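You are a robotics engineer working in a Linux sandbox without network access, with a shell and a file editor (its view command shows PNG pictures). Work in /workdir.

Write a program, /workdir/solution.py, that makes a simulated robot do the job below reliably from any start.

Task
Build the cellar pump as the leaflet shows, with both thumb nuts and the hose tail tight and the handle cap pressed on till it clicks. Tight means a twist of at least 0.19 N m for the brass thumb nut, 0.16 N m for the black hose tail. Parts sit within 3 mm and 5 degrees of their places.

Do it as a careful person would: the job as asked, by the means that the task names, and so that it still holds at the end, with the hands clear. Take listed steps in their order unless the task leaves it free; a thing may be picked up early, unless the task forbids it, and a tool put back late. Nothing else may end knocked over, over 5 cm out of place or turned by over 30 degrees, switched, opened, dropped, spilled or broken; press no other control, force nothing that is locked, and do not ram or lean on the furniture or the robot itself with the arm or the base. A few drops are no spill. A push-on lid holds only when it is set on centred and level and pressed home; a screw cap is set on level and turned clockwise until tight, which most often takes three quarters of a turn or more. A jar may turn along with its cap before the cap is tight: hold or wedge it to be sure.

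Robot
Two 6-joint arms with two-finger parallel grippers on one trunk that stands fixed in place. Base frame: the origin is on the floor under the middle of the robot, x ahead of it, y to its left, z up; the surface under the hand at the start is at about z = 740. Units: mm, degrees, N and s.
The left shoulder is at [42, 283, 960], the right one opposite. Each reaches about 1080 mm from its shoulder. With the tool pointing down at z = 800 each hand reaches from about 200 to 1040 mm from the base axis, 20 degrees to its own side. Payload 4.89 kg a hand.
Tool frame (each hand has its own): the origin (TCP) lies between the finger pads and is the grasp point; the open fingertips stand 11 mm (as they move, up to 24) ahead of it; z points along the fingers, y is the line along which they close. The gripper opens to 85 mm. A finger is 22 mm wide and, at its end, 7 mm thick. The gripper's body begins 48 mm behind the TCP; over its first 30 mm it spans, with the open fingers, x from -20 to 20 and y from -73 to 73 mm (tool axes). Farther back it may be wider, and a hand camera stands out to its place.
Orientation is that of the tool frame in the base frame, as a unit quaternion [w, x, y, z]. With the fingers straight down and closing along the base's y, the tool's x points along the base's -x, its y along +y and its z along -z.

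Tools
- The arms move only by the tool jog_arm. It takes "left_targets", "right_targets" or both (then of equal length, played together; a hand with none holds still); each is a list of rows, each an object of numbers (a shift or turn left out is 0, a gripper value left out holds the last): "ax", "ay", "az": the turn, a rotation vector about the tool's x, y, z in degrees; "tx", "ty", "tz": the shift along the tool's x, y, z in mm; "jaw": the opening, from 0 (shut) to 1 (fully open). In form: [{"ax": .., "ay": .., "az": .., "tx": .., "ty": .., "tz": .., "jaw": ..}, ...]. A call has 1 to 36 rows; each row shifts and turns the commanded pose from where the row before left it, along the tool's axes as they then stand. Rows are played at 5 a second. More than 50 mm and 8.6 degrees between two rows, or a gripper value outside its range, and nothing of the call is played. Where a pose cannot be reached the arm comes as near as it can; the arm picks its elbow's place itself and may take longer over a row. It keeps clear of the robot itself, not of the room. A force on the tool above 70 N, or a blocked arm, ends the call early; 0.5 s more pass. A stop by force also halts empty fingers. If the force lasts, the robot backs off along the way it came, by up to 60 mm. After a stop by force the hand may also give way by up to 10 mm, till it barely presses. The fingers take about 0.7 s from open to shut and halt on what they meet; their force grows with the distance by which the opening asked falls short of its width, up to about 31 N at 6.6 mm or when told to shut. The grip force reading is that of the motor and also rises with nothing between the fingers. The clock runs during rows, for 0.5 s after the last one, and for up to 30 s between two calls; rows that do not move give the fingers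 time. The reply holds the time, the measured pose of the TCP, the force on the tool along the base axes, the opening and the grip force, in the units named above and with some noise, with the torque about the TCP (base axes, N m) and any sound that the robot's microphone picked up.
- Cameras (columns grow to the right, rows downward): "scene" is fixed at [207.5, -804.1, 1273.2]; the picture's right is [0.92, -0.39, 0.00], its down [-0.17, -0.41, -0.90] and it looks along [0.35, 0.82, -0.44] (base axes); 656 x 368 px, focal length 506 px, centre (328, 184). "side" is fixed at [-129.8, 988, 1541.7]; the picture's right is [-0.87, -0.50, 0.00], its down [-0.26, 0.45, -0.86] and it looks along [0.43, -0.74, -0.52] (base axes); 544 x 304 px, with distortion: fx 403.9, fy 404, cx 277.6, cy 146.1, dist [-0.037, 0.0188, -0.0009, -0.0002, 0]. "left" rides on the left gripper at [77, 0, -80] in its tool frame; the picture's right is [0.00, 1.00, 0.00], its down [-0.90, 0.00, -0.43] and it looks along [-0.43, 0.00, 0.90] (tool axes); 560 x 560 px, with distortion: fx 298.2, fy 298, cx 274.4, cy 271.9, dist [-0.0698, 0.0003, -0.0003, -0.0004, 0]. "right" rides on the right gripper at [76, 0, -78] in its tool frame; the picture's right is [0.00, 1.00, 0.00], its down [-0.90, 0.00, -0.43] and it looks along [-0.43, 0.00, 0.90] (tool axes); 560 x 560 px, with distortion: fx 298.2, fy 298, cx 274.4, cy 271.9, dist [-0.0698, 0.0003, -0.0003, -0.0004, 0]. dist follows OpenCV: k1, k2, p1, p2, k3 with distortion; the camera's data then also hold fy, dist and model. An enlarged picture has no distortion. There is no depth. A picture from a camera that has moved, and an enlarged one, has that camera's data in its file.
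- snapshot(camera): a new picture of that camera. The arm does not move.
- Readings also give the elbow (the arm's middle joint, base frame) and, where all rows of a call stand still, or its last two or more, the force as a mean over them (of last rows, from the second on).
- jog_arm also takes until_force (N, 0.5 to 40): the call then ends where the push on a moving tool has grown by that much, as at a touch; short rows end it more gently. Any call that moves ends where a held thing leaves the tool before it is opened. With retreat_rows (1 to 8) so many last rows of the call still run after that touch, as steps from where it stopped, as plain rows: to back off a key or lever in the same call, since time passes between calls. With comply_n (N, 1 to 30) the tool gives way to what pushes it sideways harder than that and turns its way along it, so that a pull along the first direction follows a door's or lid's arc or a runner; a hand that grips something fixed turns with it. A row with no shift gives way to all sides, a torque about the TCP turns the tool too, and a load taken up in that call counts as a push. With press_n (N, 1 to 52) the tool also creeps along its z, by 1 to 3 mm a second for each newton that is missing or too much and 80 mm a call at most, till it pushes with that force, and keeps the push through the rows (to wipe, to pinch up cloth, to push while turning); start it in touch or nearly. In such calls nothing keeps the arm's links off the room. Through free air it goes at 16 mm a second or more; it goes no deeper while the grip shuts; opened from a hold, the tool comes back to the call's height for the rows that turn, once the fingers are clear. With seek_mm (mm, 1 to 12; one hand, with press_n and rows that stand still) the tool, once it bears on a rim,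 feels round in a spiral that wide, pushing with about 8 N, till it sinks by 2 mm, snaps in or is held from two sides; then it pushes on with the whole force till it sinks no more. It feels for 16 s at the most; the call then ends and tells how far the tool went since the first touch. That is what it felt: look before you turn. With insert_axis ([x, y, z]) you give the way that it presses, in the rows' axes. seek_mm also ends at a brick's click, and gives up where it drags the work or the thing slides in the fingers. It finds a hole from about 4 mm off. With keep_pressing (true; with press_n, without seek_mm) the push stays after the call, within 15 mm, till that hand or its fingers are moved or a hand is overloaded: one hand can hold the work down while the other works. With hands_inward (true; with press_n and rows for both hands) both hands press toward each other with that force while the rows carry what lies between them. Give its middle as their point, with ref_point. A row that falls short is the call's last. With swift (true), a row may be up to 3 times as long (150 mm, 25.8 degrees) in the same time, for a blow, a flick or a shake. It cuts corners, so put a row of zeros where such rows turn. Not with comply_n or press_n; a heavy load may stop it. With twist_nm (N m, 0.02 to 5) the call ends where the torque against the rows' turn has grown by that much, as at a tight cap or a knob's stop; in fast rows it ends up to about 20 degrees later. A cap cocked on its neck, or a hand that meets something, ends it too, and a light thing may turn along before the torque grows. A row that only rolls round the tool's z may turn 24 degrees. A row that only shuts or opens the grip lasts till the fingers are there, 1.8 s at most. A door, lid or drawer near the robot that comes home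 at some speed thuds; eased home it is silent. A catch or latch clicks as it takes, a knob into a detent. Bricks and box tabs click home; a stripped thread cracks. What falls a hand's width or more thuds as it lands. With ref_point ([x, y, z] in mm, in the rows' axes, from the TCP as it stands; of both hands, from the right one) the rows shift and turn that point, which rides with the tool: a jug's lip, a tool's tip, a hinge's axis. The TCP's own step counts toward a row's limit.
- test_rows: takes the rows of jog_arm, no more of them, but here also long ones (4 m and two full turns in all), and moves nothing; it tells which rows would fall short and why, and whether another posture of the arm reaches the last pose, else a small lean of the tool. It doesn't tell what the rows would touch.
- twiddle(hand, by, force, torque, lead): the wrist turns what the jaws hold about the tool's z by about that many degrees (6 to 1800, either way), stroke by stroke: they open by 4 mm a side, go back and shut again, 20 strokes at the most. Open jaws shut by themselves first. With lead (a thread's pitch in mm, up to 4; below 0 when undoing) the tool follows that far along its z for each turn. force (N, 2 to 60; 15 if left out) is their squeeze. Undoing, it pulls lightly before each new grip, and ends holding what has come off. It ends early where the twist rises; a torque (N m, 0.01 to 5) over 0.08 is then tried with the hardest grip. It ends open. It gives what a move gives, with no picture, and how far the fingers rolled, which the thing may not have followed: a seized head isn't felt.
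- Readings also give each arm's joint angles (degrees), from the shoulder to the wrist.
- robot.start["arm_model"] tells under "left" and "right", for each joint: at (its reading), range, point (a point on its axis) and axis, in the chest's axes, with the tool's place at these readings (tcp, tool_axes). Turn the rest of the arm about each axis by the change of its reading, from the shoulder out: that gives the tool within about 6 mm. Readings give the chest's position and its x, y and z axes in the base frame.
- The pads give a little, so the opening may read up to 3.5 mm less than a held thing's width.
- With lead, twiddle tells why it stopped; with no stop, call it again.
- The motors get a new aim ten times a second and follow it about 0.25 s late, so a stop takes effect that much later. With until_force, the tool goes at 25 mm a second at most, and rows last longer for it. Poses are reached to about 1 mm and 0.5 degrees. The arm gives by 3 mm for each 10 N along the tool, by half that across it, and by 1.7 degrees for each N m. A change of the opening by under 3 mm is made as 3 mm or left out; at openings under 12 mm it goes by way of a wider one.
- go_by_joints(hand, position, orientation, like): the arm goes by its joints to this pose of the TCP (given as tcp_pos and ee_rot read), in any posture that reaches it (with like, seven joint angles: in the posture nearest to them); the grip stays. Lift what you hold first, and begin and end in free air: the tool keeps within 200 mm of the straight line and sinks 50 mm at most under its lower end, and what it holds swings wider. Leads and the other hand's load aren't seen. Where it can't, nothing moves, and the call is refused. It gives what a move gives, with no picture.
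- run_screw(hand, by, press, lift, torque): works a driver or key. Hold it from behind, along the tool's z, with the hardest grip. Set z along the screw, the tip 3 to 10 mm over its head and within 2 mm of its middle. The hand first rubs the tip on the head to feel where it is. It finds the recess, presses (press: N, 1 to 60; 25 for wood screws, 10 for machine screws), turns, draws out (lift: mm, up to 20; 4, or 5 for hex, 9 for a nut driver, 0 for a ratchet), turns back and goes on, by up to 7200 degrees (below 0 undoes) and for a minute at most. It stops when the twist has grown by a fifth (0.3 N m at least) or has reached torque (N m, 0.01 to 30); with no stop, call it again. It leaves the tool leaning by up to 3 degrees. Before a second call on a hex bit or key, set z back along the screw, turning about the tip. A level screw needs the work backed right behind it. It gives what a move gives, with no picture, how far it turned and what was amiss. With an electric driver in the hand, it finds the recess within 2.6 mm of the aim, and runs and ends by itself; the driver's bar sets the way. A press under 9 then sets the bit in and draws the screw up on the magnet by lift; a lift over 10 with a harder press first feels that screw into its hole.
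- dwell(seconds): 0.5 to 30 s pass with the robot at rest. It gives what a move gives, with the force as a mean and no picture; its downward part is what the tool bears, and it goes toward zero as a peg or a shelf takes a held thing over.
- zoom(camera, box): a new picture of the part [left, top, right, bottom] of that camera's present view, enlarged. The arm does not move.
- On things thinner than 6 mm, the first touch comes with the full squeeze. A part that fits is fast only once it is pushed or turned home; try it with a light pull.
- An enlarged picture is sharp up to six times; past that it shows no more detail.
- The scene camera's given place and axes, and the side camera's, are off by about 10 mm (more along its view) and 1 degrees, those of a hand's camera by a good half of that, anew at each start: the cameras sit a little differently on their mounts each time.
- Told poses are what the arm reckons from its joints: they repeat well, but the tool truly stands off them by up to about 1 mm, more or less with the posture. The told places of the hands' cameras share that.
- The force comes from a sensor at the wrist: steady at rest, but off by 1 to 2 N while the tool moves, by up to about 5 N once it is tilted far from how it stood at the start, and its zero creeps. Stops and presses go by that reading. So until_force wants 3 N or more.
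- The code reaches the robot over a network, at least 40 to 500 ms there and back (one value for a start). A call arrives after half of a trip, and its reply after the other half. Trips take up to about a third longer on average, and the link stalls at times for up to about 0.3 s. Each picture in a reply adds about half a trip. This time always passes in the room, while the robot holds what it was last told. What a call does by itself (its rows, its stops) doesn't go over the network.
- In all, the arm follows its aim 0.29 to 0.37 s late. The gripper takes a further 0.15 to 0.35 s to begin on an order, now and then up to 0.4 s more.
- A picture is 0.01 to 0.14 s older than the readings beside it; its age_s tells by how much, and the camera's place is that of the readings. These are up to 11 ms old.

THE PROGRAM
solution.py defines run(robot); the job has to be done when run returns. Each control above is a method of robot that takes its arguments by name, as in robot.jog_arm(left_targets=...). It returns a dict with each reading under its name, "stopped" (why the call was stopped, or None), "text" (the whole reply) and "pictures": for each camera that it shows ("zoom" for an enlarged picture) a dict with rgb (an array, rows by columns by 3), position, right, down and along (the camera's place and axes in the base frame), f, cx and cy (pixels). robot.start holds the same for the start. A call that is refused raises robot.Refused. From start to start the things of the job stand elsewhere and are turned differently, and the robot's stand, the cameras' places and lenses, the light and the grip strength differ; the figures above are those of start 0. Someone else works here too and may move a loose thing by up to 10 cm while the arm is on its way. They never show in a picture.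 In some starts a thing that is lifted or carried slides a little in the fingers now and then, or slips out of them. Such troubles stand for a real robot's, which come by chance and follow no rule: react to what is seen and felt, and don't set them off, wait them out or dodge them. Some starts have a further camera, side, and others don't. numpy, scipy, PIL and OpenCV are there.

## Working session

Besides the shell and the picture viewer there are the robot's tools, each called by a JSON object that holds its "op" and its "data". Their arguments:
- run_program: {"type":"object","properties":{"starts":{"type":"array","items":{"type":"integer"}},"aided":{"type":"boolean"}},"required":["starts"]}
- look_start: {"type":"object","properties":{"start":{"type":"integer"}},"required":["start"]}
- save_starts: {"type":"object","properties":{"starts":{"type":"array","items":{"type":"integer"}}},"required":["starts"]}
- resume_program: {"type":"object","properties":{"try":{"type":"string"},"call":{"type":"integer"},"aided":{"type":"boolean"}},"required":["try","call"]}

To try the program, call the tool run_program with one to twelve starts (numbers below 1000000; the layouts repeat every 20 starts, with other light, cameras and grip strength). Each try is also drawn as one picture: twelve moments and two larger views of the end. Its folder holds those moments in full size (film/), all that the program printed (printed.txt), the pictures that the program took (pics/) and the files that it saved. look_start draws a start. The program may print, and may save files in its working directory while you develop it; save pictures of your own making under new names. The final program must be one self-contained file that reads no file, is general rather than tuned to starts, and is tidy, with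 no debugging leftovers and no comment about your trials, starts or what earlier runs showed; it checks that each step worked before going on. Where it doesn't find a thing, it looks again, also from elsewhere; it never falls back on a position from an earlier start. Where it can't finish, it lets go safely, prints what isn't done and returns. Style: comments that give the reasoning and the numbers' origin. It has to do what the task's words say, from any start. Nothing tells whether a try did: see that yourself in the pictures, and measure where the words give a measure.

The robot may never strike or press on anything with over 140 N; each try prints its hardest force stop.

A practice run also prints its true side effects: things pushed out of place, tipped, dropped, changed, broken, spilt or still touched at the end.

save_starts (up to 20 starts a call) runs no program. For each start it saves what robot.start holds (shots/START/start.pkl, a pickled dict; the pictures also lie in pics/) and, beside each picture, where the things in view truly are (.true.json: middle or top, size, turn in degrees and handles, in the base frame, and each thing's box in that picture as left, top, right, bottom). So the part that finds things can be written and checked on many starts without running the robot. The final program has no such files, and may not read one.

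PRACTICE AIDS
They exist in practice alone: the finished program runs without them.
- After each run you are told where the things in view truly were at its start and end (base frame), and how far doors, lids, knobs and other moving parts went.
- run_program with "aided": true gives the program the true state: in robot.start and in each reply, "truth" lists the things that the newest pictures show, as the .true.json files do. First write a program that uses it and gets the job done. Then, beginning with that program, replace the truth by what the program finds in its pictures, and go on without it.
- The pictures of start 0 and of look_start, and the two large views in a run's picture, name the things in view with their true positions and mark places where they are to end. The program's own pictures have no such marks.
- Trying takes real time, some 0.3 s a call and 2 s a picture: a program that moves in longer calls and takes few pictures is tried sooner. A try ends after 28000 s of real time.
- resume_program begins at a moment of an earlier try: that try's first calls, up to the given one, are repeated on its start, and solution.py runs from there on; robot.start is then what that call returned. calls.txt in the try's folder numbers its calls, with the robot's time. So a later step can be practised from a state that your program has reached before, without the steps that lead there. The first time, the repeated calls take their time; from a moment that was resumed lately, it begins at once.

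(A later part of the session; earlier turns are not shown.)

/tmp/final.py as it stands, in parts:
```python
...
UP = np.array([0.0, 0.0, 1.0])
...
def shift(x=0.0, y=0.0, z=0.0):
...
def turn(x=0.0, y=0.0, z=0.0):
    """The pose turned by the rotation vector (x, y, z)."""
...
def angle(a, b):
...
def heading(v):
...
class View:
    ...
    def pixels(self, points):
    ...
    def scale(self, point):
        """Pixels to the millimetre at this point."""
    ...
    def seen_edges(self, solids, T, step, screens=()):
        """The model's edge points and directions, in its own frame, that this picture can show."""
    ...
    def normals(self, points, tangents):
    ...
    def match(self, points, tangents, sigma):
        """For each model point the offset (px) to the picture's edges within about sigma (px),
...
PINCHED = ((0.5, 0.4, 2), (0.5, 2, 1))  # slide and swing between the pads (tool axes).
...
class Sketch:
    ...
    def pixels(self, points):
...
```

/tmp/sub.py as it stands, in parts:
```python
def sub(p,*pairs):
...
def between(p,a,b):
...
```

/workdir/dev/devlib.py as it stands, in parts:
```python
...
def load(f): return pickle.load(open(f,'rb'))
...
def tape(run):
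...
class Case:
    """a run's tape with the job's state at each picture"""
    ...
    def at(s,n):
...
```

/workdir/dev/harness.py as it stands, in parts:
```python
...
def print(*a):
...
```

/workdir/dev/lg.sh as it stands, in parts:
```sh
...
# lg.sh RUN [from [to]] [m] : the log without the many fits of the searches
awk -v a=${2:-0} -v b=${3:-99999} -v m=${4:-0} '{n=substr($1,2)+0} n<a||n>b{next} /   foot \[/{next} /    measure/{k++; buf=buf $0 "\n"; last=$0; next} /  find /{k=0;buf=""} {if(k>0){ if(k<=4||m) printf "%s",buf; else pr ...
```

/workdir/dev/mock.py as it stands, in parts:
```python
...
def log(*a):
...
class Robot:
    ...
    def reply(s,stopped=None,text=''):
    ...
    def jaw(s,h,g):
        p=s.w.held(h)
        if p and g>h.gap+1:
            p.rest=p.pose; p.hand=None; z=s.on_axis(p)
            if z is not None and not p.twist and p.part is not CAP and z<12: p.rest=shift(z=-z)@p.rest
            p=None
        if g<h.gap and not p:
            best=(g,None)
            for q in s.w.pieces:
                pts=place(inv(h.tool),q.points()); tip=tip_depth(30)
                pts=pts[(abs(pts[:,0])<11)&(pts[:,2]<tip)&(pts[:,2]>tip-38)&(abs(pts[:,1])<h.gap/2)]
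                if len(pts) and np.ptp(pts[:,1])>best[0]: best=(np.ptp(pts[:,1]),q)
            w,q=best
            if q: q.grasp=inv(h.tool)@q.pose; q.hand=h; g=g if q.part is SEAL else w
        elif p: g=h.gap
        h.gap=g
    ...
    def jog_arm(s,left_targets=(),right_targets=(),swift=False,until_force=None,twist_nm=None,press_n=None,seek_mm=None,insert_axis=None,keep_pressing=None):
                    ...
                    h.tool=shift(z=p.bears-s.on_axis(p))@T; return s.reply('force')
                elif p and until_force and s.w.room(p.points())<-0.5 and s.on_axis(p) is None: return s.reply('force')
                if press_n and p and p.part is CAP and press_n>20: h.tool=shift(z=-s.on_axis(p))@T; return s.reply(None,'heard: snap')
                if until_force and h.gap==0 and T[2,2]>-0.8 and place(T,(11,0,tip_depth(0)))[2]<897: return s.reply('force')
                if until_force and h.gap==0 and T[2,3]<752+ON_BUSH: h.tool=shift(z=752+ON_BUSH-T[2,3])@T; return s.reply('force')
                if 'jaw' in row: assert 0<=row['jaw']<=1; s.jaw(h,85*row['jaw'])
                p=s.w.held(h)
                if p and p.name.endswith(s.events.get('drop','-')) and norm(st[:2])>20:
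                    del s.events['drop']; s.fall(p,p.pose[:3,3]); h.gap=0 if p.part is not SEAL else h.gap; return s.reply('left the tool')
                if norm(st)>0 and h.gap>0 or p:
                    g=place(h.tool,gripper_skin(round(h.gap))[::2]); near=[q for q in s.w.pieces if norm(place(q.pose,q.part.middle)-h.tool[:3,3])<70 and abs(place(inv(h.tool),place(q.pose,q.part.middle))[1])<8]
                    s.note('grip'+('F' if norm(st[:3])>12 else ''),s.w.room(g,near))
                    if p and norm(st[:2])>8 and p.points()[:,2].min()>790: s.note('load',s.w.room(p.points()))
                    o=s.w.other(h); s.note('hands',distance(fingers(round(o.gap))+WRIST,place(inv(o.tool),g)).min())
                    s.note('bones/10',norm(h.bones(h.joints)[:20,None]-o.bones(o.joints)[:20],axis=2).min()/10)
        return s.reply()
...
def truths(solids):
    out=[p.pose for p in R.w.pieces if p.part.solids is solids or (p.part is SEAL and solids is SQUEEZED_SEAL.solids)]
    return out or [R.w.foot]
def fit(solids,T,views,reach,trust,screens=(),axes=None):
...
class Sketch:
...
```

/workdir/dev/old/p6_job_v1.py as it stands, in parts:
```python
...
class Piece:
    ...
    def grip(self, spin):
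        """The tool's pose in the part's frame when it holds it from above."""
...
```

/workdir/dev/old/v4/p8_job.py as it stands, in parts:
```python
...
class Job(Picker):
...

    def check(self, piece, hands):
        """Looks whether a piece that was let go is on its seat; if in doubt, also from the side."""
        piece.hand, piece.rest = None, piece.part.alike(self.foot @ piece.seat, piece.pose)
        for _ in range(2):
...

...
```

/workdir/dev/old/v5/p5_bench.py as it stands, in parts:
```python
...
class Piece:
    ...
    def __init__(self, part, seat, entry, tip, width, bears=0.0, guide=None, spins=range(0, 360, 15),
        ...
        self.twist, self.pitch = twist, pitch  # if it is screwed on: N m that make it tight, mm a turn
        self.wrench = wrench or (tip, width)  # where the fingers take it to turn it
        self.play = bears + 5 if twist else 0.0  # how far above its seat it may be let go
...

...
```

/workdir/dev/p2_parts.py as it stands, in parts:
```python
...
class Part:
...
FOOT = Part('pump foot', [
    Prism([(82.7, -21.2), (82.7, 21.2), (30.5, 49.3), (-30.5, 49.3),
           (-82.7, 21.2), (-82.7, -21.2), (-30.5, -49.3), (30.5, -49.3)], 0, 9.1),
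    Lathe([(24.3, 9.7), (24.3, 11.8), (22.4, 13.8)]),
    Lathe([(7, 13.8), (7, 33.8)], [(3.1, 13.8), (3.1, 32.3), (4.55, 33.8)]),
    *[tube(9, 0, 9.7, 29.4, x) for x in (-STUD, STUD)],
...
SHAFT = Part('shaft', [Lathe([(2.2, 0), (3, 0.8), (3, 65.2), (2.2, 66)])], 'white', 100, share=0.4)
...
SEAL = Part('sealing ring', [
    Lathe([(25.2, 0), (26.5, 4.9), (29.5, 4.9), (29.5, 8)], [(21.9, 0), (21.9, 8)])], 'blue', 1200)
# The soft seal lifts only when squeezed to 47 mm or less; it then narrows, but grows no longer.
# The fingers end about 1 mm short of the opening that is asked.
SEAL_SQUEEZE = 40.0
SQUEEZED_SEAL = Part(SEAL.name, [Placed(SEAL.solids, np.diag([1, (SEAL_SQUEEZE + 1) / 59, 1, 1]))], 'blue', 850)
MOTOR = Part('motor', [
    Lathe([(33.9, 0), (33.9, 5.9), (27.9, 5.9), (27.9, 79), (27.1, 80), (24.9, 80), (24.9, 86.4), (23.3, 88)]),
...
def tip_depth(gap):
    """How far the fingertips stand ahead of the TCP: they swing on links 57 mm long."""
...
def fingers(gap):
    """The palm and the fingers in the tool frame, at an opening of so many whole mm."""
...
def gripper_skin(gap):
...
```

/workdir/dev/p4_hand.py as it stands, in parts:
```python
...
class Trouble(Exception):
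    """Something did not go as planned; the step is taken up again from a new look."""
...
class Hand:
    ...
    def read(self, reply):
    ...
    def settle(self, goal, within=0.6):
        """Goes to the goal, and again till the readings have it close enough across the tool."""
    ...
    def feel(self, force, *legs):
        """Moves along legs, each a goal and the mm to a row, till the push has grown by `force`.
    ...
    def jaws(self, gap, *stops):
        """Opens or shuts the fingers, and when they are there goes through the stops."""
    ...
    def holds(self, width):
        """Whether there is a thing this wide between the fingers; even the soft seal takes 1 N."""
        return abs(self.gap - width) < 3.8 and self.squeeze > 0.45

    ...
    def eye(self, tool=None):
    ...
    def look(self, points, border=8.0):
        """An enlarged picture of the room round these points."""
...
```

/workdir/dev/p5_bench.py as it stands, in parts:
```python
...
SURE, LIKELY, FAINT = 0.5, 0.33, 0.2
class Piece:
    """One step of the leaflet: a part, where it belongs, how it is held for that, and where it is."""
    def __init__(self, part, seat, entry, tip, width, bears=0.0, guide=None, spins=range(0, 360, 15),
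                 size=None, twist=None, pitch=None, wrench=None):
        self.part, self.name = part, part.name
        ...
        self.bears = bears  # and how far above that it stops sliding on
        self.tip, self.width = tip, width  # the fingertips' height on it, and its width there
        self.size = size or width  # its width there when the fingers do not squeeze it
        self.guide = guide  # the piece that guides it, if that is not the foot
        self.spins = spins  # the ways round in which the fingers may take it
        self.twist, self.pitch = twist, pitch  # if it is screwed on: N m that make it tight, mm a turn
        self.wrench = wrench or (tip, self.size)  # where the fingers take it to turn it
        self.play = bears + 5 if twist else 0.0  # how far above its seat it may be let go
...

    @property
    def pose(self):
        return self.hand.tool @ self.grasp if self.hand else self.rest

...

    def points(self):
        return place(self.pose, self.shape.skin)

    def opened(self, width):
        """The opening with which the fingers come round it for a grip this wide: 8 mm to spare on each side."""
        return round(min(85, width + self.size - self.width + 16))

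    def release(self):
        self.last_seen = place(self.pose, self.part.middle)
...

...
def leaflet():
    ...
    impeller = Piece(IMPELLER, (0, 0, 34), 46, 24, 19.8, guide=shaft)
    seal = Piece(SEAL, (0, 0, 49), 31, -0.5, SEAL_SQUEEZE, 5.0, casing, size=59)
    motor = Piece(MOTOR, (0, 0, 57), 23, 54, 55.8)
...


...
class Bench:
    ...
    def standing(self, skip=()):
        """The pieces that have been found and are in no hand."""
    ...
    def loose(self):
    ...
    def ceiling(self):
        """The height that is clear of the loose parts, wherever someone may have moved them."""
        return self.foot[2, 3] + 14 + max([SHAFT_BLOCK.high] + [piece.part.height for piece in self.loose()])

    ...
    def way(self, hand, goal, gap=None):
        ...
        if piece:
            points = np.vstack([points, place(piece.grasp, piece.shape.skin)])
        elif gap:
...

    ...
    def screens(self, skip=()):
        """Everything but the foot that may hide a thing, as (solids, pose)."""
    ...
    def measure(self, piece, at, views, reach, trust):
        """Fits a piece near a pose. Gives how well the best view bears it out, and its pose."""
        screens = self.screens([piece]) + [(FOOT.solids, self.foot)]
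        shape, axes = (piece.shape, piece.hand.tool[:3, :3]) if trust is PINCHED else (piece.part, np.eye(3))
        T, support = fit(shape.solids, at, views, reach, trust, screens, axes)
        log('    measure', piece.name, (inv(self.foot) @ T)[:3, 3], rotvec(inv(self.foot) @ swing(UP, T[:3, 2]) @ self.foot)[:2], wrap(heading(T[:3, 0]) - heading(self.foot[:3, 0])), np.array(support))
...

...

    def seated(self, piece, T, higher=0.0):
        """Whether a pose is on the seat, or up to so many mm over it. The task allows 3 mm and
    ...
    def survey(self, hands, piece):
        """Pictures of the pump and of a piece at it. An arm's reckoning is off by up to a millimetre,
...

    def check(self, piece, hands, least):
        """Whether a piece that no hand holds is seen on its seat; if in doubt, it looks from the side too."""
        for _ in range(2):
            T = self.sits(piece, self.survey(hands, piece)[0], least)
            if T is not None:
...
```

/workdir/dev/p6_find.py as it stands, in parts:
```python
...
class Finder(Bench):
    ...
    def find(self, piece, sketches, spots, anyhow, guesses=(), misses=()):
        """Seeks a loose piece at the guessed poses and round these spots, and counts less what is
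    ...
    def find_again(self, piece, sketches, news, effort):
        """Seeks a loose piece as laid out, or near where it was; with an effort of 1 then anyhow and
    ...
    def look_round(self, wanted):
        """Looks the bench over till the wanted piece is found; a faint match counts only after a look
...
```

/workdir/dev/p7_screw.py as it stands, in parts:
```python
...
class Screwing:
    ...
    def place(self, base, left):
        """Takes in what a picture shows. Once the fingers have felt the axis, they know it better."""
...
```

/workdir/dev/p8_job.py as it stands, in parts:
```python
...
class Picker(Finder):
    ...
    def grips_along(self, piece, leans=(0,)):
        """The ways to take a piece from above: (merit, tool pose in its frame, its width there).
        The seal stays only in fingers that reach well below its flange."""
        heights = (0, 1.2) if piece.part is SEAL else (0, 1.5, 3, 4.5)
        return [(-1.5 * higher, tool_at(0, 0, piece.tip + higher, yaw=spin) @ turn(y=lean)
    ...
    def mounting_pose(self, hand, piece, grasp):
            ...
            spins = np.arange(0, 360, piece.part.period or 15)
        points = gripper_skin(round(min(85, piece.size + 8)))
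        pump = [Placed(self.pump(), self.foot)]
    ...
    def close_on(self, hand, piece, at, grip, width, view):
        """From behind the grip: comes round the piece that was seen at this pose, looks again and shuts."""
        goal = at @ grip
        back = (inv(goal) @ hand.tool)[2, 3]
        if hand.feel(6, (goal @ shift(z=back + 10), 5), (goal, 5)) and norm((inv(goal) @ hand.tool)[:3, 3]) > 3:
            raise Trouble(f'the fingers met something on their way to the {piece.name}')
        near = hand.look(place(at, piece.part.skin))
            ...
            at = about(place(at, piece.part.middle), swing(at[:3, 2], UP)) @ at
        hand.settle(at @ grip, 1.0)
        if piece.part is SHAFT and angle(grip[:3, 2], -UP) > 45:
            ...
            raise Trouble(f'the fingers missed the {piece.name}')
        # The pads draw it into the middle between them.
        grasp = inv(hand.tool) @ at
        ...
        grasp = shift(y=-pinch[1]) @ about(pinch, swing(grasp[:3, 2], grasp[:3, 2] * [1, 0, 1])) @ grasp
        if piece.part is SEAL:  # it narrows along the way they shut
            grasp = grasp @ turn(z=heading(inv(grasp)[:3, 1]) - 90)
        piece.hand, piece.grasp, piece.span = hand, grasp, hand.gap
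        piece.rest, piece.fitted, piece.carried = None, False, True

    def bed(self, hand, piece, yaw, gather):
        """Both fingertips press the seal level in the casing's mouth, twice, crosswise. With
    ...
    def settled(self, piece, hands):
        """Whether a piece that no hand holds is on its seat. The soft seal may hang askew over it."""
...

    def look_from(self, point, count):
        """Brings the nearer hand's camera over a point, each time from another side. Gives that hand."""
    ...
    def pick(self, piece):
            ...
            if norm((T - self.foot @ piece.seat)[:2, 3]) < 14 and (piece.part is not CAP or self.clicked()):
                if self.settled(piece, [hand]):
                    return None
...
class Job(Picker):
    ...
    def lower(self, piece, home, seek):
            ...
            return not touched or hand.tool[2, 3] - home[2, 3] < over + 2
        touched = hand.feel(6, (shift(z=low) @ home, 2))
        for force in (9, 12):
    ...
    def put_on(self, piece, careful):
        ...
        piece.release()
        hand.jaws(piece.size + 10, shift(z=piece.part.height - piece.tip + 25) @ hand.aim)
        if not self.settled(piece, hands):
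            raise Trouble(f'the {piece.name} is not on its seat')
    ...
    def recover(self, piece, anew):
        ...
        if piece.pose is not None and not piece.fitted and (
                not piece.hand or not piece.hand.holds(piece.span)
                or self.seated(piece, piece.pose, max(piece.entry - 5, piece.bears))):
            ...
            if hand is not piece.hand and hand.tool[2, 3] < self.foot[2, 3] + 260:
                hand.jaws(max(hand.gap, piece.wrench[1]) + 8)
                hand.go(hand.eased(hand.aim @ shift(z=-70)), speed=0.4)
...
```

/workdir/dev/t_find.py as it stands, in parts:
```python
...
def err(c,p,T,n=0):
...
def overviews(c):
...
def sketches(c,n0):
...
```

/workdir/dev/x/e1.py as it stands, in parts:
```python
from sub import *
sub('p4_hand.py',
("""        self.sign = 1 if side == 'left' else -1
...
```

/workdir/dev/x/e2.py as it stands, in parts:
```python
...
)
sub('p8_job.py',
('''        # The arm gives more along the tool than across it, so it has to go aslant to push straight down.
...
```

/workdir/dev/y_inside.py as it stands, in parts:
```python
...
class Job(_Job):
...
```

```bash
cd /workdir/dev; mv y_inside.py old/; cat > x/e3.py <<'E'
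exec(open('sub.py').read())
import re
sub('p2_parts.py',
(between('p2_parts.py','# The soft seal lifts only','MOTOR = Part('),
'''# The soft seal squashes in a grip, and then jumps as it springs back. So it is held from inside, by the
# thin last 6 mm of both fingers. At this opening they are clear of it, and of the impeller's hub between them.
SEAL_CLEAR = 23
'''))
sub('p5_bench.py',
('''                 size=None, twist=None, pitch=None, wrench=None):''','''                 twist=None, pitch=None, wrench=None):'''),
('''# the fingertips' height on it, and its width there
        self.size = size or width  # its width there when the fingers do not squeeze it
''','''# the fingertips' height on it, and their opening as they hold it
'''),
('''wrench or (tip, self.size)''','''wrench or (tip, width)'''),
(between('p5_bench.py','''    @property
    def shape(self):''','''    def release(self):'''),
'''    def points(self):
        return place(self.pose, self.part.skin)

    def opened(self, width, spare=8):
        """The opening that clears it by so many mm on each side, for a grip this wide."""
        return SEAL_CLEAR if self.part is SEAL else round(min(85, width + 2 * spare))

'''),
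('''Piece(SEAL, (0, 0, 49), 31, -0.5, SEAL_SQUEEZE, 5.0, casing, size=59)''','''Piece(SEAL, (0, 0, 49), 31, 2.3, 29, guide=casing)'''),
('''        shape, axes = (piece.shape, piece.hand.tool[:3, :3]) if trust is PINCHED else (piece.part, np.eye(3))
        T, support = fit(shape.solids,''','''        axes = piece.hand.tool[:3, :3] if trust is PINCHED else np.eye(3)
        T, support = fit(piece.part.solids,'''),
('''    def seated(self, piece, T, higher=0.0):''','''    def in_hand(self, piece):
        """Whether a piece is still in its hand. The fingers do not feel what they hold from inside."""
        if piece.part is SEAL:
            return self.measure(piece, piece.pose, [piece.hand.look(piece.points())], 2.0, PINCHED)[0] > LIKELY
        return piece.hand.holds(piece.span)

    def seated(self, piece, T, higher=0.0):'''),
)
sub('p4_hand.py',('''"""Whether there is a thing this wide between the fingers; even the soft seal takes 1 N."""
        return abs(self.gap - width) < 3.8 and self.squeeze > 0.45''','''"""Whether there is a thing this wide between the fingers; the pads give by up to 3.5 mm."""
        return abs(self.gap - width) < 3.8 and self.squeeze > 5'''))
sub('p8_job.py',
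('''        The seal stays only in fingers that reach well below its flange."""
        heights = (0, 1.2) if''','''        The low seal has no height to spare."""
        heights = (0,) if'''),
('''gripper_skin(round(min(85, piece.size + 8)))''','''gripper_skin(piece.opened(piece.width, 4))'''),
('''        """From behind the grip: comes round the piece that was seen at this pose, looks again and shuts."""
        goal = at @ grip
''','''        """From behind the grip: comes round the piece that was seen at this pose, looks again and shuts.
        The seal leaves the fingers little room, so they enter it only after that look."""
        short = shift(z=-9 * (piece.part is SEAL))
        goal = at @ grip @ short
'''),
(between('p8_job.py','''        hand.settle(at @ grip, 1.0)''','''        # The pads draw it'''),
'''        hand.settle(at @ grip @ short, 0.45 if piece.part is SEAL else 1.0)
        if piece.part is SHAFT and angle(grip[:3, 2], -UP) > 45:
            hand.feel(4, (shift(z=-4) @ hand.aim, 0.8))  # only fingertips on the ground get under its middle
        if piece.part is SEAL:
            hand.feel(4, (at @ grip, 1.5))
            hand.jaws(width)
            caught = (inv(at @ grip) @ hand.tool)[2, 3] > -2.5
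        else:
            hand.jaws(0)
            caught = hand.holds(width)
        log('  closed', hand.gap, hand.squeeze, hand.force, hand.tool[:3, 3])
        if not caught:
            raise Trouble(f'the fingers missed the {piece.name}')
'''),
('''        if piece.part is SEAL:  # it narrows along the way they shut
            grasp = grasp @ turn(z=heading(inv(grasp)[:3, 1]) - 90)
''',''),
(between('p8_job.py','''    def bed(self''','''    def look_from('''),''),
('''if self.settled(piece, [hand]):''','''if self.check(piece, [hand]):'''),
('''if not self.settled(piece, hands):''','''if not self.check(piece, hands):'''),
(between('p8_job.py','''        if piece.part is SEAL:
            # A knock''','''        touched = hand.feel(6, (shift(z=low) @ home, 2))'''),''),
('''hand.jaws(piece.size + 10, shift''','''hand.jaws(piece.opened(piece.width, 5), shift'''),
('''not piece.hand or not piece.hand.holds(piece.span)''','''not piece.hand or not self.in_hand(piece)'''),
('''hand.jaws(max(hand.gap, piece.wrench[1]) + 8)''','''hand.jaws(piece.opened(max(hand.gap, piece.wrench[1]), 4))'''),
)
sub('p5_bench.py',('''    def check(self, piece, hands, least):''','''    def check(self, piece, hands):'''),('''self.survey(hands, piece)[0], least)''','''self.survey(hands, piece)[0], LIKELY)'''))
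for p in ('p5_bench.py','p8_job.py'):
    s=open(p).read(); open(p,'w').write(s.replace('piece.shape.','piece.part.'))
sub('mock.py',
('''p.part.solids is solids or (p.part is SEAL and solids is SQUEEZED_SEAL.solids)]''','''p.part.solids is solids]'''),
('''        if p and g>h.gap+1:
''','''        q=s.w.steps[4]; G=inv(h.tool)@q.pose
        if not p and h.gap<25<g and norm(G[:2,3])<4 and G[2,2]<-0.9 and -1<G[2,3]-tip_depth(25)<6:
            if q.hand: q.rest=q.pose
            q.grasp=G; q.hand=h; q.inside=True; h.gap=g; return
        if p and getattr(p,'inside',False) and g>25: h.gap=g; return
        if p and (g>h.gap+1 or getattr(p,'inside',False)):
            p.inside=False; h.gap=g
'''),
('''g=g if q.part is SEAL else w''','''g=w'''),
('''h.gap=0 if p.part is not SEAL else h.gap; return s.reply('left the tool')''','''p.inside=False
                    if p.part is not SEAL: h.gap=0; return s.reply('left the tool')
                    p=None'''),
)
E
python3 -c "exec(open('x/e3.py').read())"; grep -n "holds(" p*.py; python3 mock.py 0,12 2>&1 | tail -6;  python3 mock.py 3 drop=sealing 2>&1 | tail; python3 mock.py 3 "drop=sealing ring" 2>&1 | tail
```

```text
p4_hand.py:192:    def holds(self, width):
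p5_bench.py:215:        return piece.hand.holds(piece.span)
p7_screw.py:69:        if not self.hand.holds(self.width):
p8_job.py:141:            caught = hand.holds(width)
== layout 0
The pump is built.
   t 717 [34, 28, 28, 27, 28, 25, 125, 147, 41, 24, 117, 28] calls 193 cpu 19 {'grip': (1.8, 194), 'bones/10': (26.0, 488), 'gripF': (14.2, 97), 'load': (23.4, 604), 'hands': (10.2, 592)} [0.0, 0.0, 0.0, 0.0, 0.0, 0.0, 0.0, 0.0, 0.0, 0.0, 0.0]
== layout 12
The pump is built.
   t 720 [34, 28, 28, 27, 29, 25, 123, 151, 41, 23, 117, 27] calls 194 cpu 19 {'grip': (2.0, 195), 'bones/10': (25.4, 541), 'gripF': (13.9, 372), 'load': (23.4, 609), 'hands': (10.3, 596)} [0.0, 0.0, 0.0, 0.0, 0.0, 0.0, 0.0, 0.0, 0.0, 0.0, 0.0]
== layout 3
The pump is built.
   t 726 [34, 27, 28, 27, 29, 25, 123, 154, 46, 23, 117, 25] calls 195 cpu 18 {'grip': (1.8, 195), 'bones/10': (25.6, 497), 'gripF': (16.9, 511), 'load': (22.8, 616), 'hands': (11.4, 605)} [0.0, 0.0, 0.0, 0.0, 0.0, 0.0, 0.0, 0.0, 0.0, 0.0, 0.0]
== layout 3
With the sealing ring: the sealing ring is not seen in the fingers.
The pump is built.
   t 750 [34, 27, 28, 27, 61, 25, 123, 150, 41, 23, 117, 25] calls 202 cpu 20 {'grip': (1.8, 195), 'bones/10': (25.6, 524), 'gripF': (16.9, 540), 'load': (22.9, 640), 'hands': (11.5, 630)} [0.0, 0.0, 0.0, 0.0, 0.0, 0.0, 0.0, 0.0, 0.0, 0.0, 0.0]
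```

```bash
cd /workdir/dev; cat t_refind.py; cat t_find.py; python3 - <<'E'
exec(open('devlib.py').read())
lo=[]
for run in ('036_start111','036_start55','036_start41'):
    t=tape(run)
    for l in open(f'../runs/{run}/log.txt'):
        w=l.split()
        if len(w)>2 and w[2]=='spun':
            n=int(w[0][1:]); side='left' if 'left_targets' in t[n][1] else 'right'; lo.append(t[n][2][side+'_gripper_force'])
print(sorted(lo)[:10])
E
```

```text
"""re-runs every later overview and every close look of recorded aided runs: t_refind.py RUN..."""
import sys; runs=sys.argv[1:]
__name__='lib'
exec(open('/workdir/dev/t_find.py').read())
import re
for run in runs:
    c=Case(run); ns=overviews(c); job,first=sketches(c,ns[0]); job,_,_=c.at(min(n for n in c.st if n>ns[0]+3)); laid={p:p.points() for p in job.standing()}
    lines=[(int(m[1]),m[2],float(m[3])) for m in re.finditer(r'#(\d+) \d+s +find ([a-z ]+) ([\d.]+)',open(glob.glob(f'/workdir/runs/{run}*/log.txt')[0]).read())]
    out=[]
    for n in sorted({n for n,_,_ in lines}):
        if n==ns[0]+3: continue
        name=[x for k,x,_ in lines if k==n]; old=[m for k,_,m in lines if k==n]; t0=time.process_time()
        if n-3 in ns:
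            job,sk=sketches(c,n-3); job.first_look,job.laid_out=first,laid
            lost=[p for p in job.steps if p.rest is None and not p.hand]
            if not lost: continue
            p=lost[0]; calls=[]
            def ov(*a):
                if calls: raise Trouble('again')
                calls.append(1); return sk
            job.overview=ov
            try: job.look_round(p)
            except Trouble: pass
            out.append(f"\n  OV{n} {p.name} {p.mark:.2f} {err(c,p,p.rest,n)} (was {max(m for k,x,m in lines if k==n and x==p.name):.2f}) {time.process_time()-t0:.0f}s\n")
        else:
            job,hand,v=c.at(n); ps=[p for p in job.pieces if p.name==name[0] and p.rest is not None and not p.fitted]
            p=min(ps,key=lambda p:norm(v.pixels(place(p.rest,p.part.middle))-v.size/2))
            m,T=job.find(p,[Sketch(v,hand)],[place(p.rest,p.part.middle)],p.last_seen is not None,[p.rest])
            e=err(c,p,T,n)
            if abs(m-old[0])>0.04 or '!' in e: out.append(f"{n} {p.name} {m:.2f} {e} (was {old[0]:.2f}) {time.process_time()-t0:.0f}s |")
    print(run,*out,flush=True)
"""first overview of recorded runs with the present code: t_find.py RUN... (all pieces; PARTS=tail,poppet to restrict the print)"""
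exec(open('/workdir/dev/devlib.py').read())
import os
def log(*a): pass
def err(c,p,T,n=0):
    if T is None: return 'NONE'
    m=place(T,p.part.middle+[0,-23.5*(p.part is CASING),0]); th=[x for k in (n,0) for x in things(c.t[k][2]) if x['name']==NAMES[p.name]] if 'truth' in c.t[0][2] else []
    if not th: return str(m)
    x=min(th,key=lambda x:norm(x['centre']-m)); e=norm(x['centre']-m)
    return f"e{e:.0f}{'!!!' if e>10 else ''}"
def overviews(c):
    ns=[n for n,(name,kw,r) in enumerate(c.t) if name=='zoom' and kw['camera']=='right' and list(kw['box'])==[10,10,330,330] and n in c.st and c.st[n]['job'].get('foot') is not None]
    return ns
def sketches(c,n0):
    sk=[]
    for n in range(n0,n0+4):
        job,hand,v=c.at(n); sk.append(Sketch(v,hand))
    return job,sk
if __name__=='__main__':
  for run in sys.argv[1:]:
    c=Case(run); ns=overviews(c)
    if not ns: print(run,'no overview'); continue
    n0=ns[0]; job,sk=sketches(c,n0); out=[]
    for p in job.pieces: p.rest=p.last_seen=p.hand=None; p.fitted=False; p.misses=[]
    t0=time.process_time()
    for p in sorted(job.loose(),key=lambda p:-p.part.area):
        m,p.rest=job.find_again(p,sk,sk,0)
        out.append(f"{p.name.split()[-1][:4]} {m:.2f} {err(c,p,p.rest,n0)}")
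    print(run,n0,'|'.join(out),f'{time.process_time()-t0:.0f}s',flush=True)
[19.3, 19.4, 19.4, 19.5, 19.5, 19.5, 19.5, 19.5, 19.5, 19.5]
```

```bash
cd /workdir/dev; cat > x/even.py <<'E'
import sys; runs=sys.argv[1:]
__name__='lib'
exec(open('/workdir/dev/t_find.py').read())
from scipy.linalg import eigh
def even(solids,T,v,screens):
    step=max(0.6,3.5/v.scale(T[:3,3])); p,t=v.seen_edges(solids,T,step,screens)
    if len(p)<6: return 0,0
    P,Tn=place(T,p),t@T[:3,:3].T
    _,sure,_=v.match(P,Tn,max(.2*v.scale(P.mean(0)),.9)); n=v.normals(P,Tn)
    B=n.T@n+0.05*len(n)*np.eye(2); A=n.T@(n*sure[:,None])+0.05*len(n)*sure.mean()*np.eye(2)
    return sure.mean(),eigh(A,B)[0][0]
rec=[]
_j=Job.judge
def judge(s,piece,T,sketches):
    m,T=_j(s,piece,T,sketches)
    if m>0.25:
        sc=s.screens([piece])+[(FOOT.solids,s.foot)]
        a,b=max(even(piece.part.solids,T,k.view,sc) for k in sketches)
        rec.append((piece.name,m,a,b,err(c,piece,T,N),round(angle(T[:3,2],UP))))
    return m,T
Job.judge=judge
import re
for run in runs:
    c=Case(run); ns=overviews(c); job,first=sketches(c,ns[0]); job,_,_=c.at(min(n for n in c.st if n>ns[0]+3)); laid={p:p.points() for p in job.standing()}
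    lines=[(int(m[1]),m[2],float(m[3])) for m in re.finditer(r'#(\d+) \d+s +find ([a-z ]+) ([\d.]+)',open(glob.glob(f'/workdir/runs/{run}*/log.txt')[0]).read())]
    for n in sorted({n for n,_,_ in lines})[:int(os.environ.get('MOST',99))]:
        N=n; name=[x for k,x,_ in lines if k==n]
        if n==ns[0]+3:
            job,sk=sketches(c,ns[0])
            for p in job.pieces: p.rest=p.last_seen=p.hand=None; p.fitted=False; p.misses=[]
            for p in sorted(job.loose(),key=lambda p:-p.part.area): m,p.rest=job.find_again(p,sk,sk,0)
        elif n-3 in ns:
            job,sk=sketches(c,n-3); job.first_look,job.laid_out=first,laid
            lost=[p for p in job.steps if p.rest is None and not p.hand]
            if not lost: continue
            p=lost[0]; calls=[]
            def ov(*a):
                if calls: raise Trouble('again')
                calls.append(1); return sk
            job.overview=ov
            try: job.look_round(p)
            except Trouble: pass
        else:
            job,hand,v=c.at(n); ps=[p for p in job.pieces if p.name==name[0] and p.rest is not None and not p.fitted]
            p=min(ps,key=lambda p:norm(v.pixels(place(p.rest,p.part.middle))-v.size/2))
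            m,T=job.find(p,[Sketch(v,hand)],[place(p.rest,p.part.middle)],p.last_seen is not None,[p.rest])
        if os.environ.get('V'):
            print(run,n,[(r[0],round(r[1],2),round(r[3]/r[2],2),r[4],r[5]) for r in rec]); rec.clear()
    pickle.dump(rec,open(f'/tmp/even_{run}.pkl','wb')); rec.clear()
E
V=1 MOST=16 python3 x/even.py 036_start61 | sed 's/np.float64//g' | cut -c1-420 | tail -9
```

```text
036_start61 129 [('handle cap', 0.55, (0.9), 'e2', 0), ('hose tail', 0.54, (0.99), 'e1', 103), ('thumb nut', 0.63, (0.89), 'e2', 0), ('thumb nut', 0.65, (0.86), 'e2', 0), ('valve poppet', 0.31, (0.71), 'e2', 0), ('motor', 0.52, (0.71), 'e2', 0), ('motor', 0.41, (0.89), 'e2', 0), ('motor', 0.4, (0.84), 'e2', 0), ('motor', 0.52, (0.71), 'e2', 0)]
036_start61 132 [('motor', 0.55, (0.95), 'e1', 0), ('motor', 0.55, (0.95), 'e1', 0), ('motor', 0.43, (0.92), 'e1', 0), ('motor', 0.39, (0.88), 'e1', 0)]
036_start61 148 [('thumb nut', 0.63, (0.96), 'e1', 1), ('thumb nut', 0.63, (0.96), 'e0', 1), ('thumb nut', 0.26, (0.98), 'e2', 178)]
036_start61 178 [('thumb nut', 0.56, (0.96), 'e1', 0), ('thumb nut', 0.55, (0.97), 'e1', 0)]
036_start61 189 [('handle cap', 0.6, (0.94), 'e2', 0), ('hose tail', 0.53, (0.98), 'e1', 103), ('valve poppet', 0.33, (0.73), 'e2', 0), ('thumb nut', 0.47, (0.76), 'e5', 86), ('thumb nut', 0.41, (0.81), 'e3', 90), ('thumb nut', 0.42, (0.57), 'e4', 68), ('thumb nut', 0.59, (0.28), 'e167!!!', 61), ('thumb nut', 0.48, (0.29), 'e163!!!', 119)]
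036_start61 192 [('thumb nut', 0.28, (0.23), 'e169!!!', 53), ('thumb nut', 0.5, (0.22), 'e187!!!', 127), ('thumb nut', 0.28, (0.25), 'e191!!!', 53)]
036_start61 194 [('thumb nut', 0.36, (0.24), 'e208!!!', 59), ('thumb nut', 0.34, (0.24), 'e208!!!', 59), ('thumb nut', 0.49, (0.21), 'e205!!!', 122)]
036_start61 196 [('thumb nut', 0.37, (0.24), 'e209!!!', 64), ('thumb nut', 0.49, (0.22), 'e214!!!', 116), ('thumb nut', 0.3, (0.24), 'e213!!!', 64), ('thumb nut', 0.35, (0.23), 'e213!!!', 64)]
036_start61 198 [('thumb nut', 0.49, (0.21), 'e216!!!', 110), ('thumb nut', 0.48, (0.21), 'e202!!!', 110), ('thumb nut', 0.49, (0.21), 'e220!!!', 110)]
```

```bash
cd /workdir/dev; ls -d ../runs/0{22,23,26,27,28,31,35,36}_* | xargs -n1 basename | while read r; do [ -f ../runs/$r/states.pkl ] && echo $r; done > /tmp/runs.txt; wc -l /tmp/runs.txt; grep -E "022|036|027" /tmp/runs.txt | OMP_NUM_THREADS=1 OPENBLAS_NUM_THREADS=1 timeout 560 xargs -P2 -n1 python3 x/even.py 2>&1 | tail -5; ls /tmp/even_* | wc -l
```

```text
52 /tmp/runs.txt
18
```

```bash
cd /workdir/dev; cat > x/even2.py <<'E'
import glob,pickle,numpy as np
R=[(f[10:-4],)+r for f in glob.glob('/tmp/even_*.pkl') for r in pickle.load(open(f,'rb'))]
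for name in sorted({r[1] for r in R}):
    t=np.array([r[4]/r[3] for r in R if r[1]==name and '!' not in r[5] and r[2]>0.33 and r[3]>0]); f=[(round(r[2],2),round(r[4]/max(r[3],1e-6),2)) for r in R if r[1]==name and '!' in r[5] and r[2]>0.3]
    print(name,len(t),np.percentile(t,[0,2,10,50]).round(2),'false',len(f),str(sorted(f,reverse=True)[:14]).replace('np.float64','').replace('(','').replace(')',''))
E
python3 x/even2.py; ls /tmp/even_* | tr '\n' ' '
```

```text
casing 78 [0.77 0.89 0.92 0.95] false 84 [0.62, 0.86, 0.61, 0.86, 0.6, 0.85, 0.6, 0.85, 0.59, 0.85, 0.58, 0.88, 0.58, 0.87, 0.58, 0.87, 0.58, 0.86, 0.58, 0.84, 0.56, 0.85, 0.55, 0.96, 0.55, 0.87, 0.55, 0.86]
handle cap 215 [0.79 0.84 0.89 0.94] false 52 [0.49, 0.93, 0.48, 0.93, 0.48, 0.87, 0.48, 0.81, 0.47, 0.87, 0.47, 0.84, 0.46, 0.89, 0.46, 0.86, 0.46, 0.86, 0.46, 0.85, 0.45, 0.83, 0.44, 0.96, 0.44, 0.94, 0.44, 0.9]
hose tail 128 [0.28 0.83 0.86 0.93] false 14 [0.5, 0.26, 0.44, 0.72, 0.43, 0.51, 0.43, 0.19, 0.38, 0.96, 0.37, 0.97, 0.36, 0.68, 0.34, 0.63, 0.33, 0.61, 0.33, 0.58, 0.33, 0.56, 0.32, 0.48, 0.31, 0.5, 0.3, 0.71]
impeller 84 [0.82 0.83 0.9  0.97] false 6 [0.43, 0.65, 0.39, 0.89, 0.37, 0.77, 0.36, 0.81, 0.35, 0.59, 0.32, 0.75]
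motor 219 [0.67 0.79 0.84 0.92] false 0 []
sealing ring 221 [0.81 0.86 0.88 0.97] false 39 [0.51, 0.91, 0.5, 0.91, 0.47, 0.97, 0.45, 0.91, 0.44, 0.87, 0.43, 0.89, 0.42, 0.88, 0.4, 0.93, 0.39, 0.94, 0.39, 0.92, 0.39, 0.87, 0.39, 0.79, 0.38, 0.99, 0.38, 0.94]
shaft 55 [0.53 0.73 0.76 0.84] false 8 [0.74, 0.31, 0.46, 0.65, 0.35, 0.3, 0.35, 0.17, 0.35, 0.17, 0.33, 0.28, 0.32, 0.54, 0.32, 0.14]
strainer ring 72 [0.95 0.95 0.96 0.97] false 16 [0.36, 0.97, 0.35, 0.89, 0.33, 0.96, 0.33, 0.95, 0.33, 0.87, 0.33, 0.82, 0.32, 0.92, 0.32, 0.91, 0.32, 0.9, 0.32, 0.86, 0.31, 0.95, 0.31, 0.92, 0.31, 0.87, 0.31, 0.87]
thumb nut 312 [0.72 0.79 0.82 0.93] false 9 [0.39, 0.84, 0.35, 0.75, 0.35, 0.75, 0.33, 0.89, 0.33, 0.89, 0.32, 0.72, 0.32, 0.72, 0.31, 0.8, 0.31, 0.8]
valve poppet 242 [0.67 0.81 0.86 0.94] false 0 []
/tmp/even_022_start6.pkl /tmp/even_022_start7.pkl /tmp/even_022_start8.pkl /tmp/even_022_start9.pkl /tmp/even_027_start40.pkl /tmp/even_027_start41.pkl /tmp/even_027_start42.pkl /tmp/even_027_start43.pkl /tmp/even_027_start45.pkl /tmp/even_027_start49.pkl /tmp/even_027_start51.pkl /tmp/even_027_start53.pkl /tmp/even_036_start111.pkl /tmp/even_036_start32.pkl /tmp/even_036_start41.pkl /tmp/even_036_start50.pkl /tmp/even_036_start52.pkl /tmp/even_036_start61.pkl 
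```

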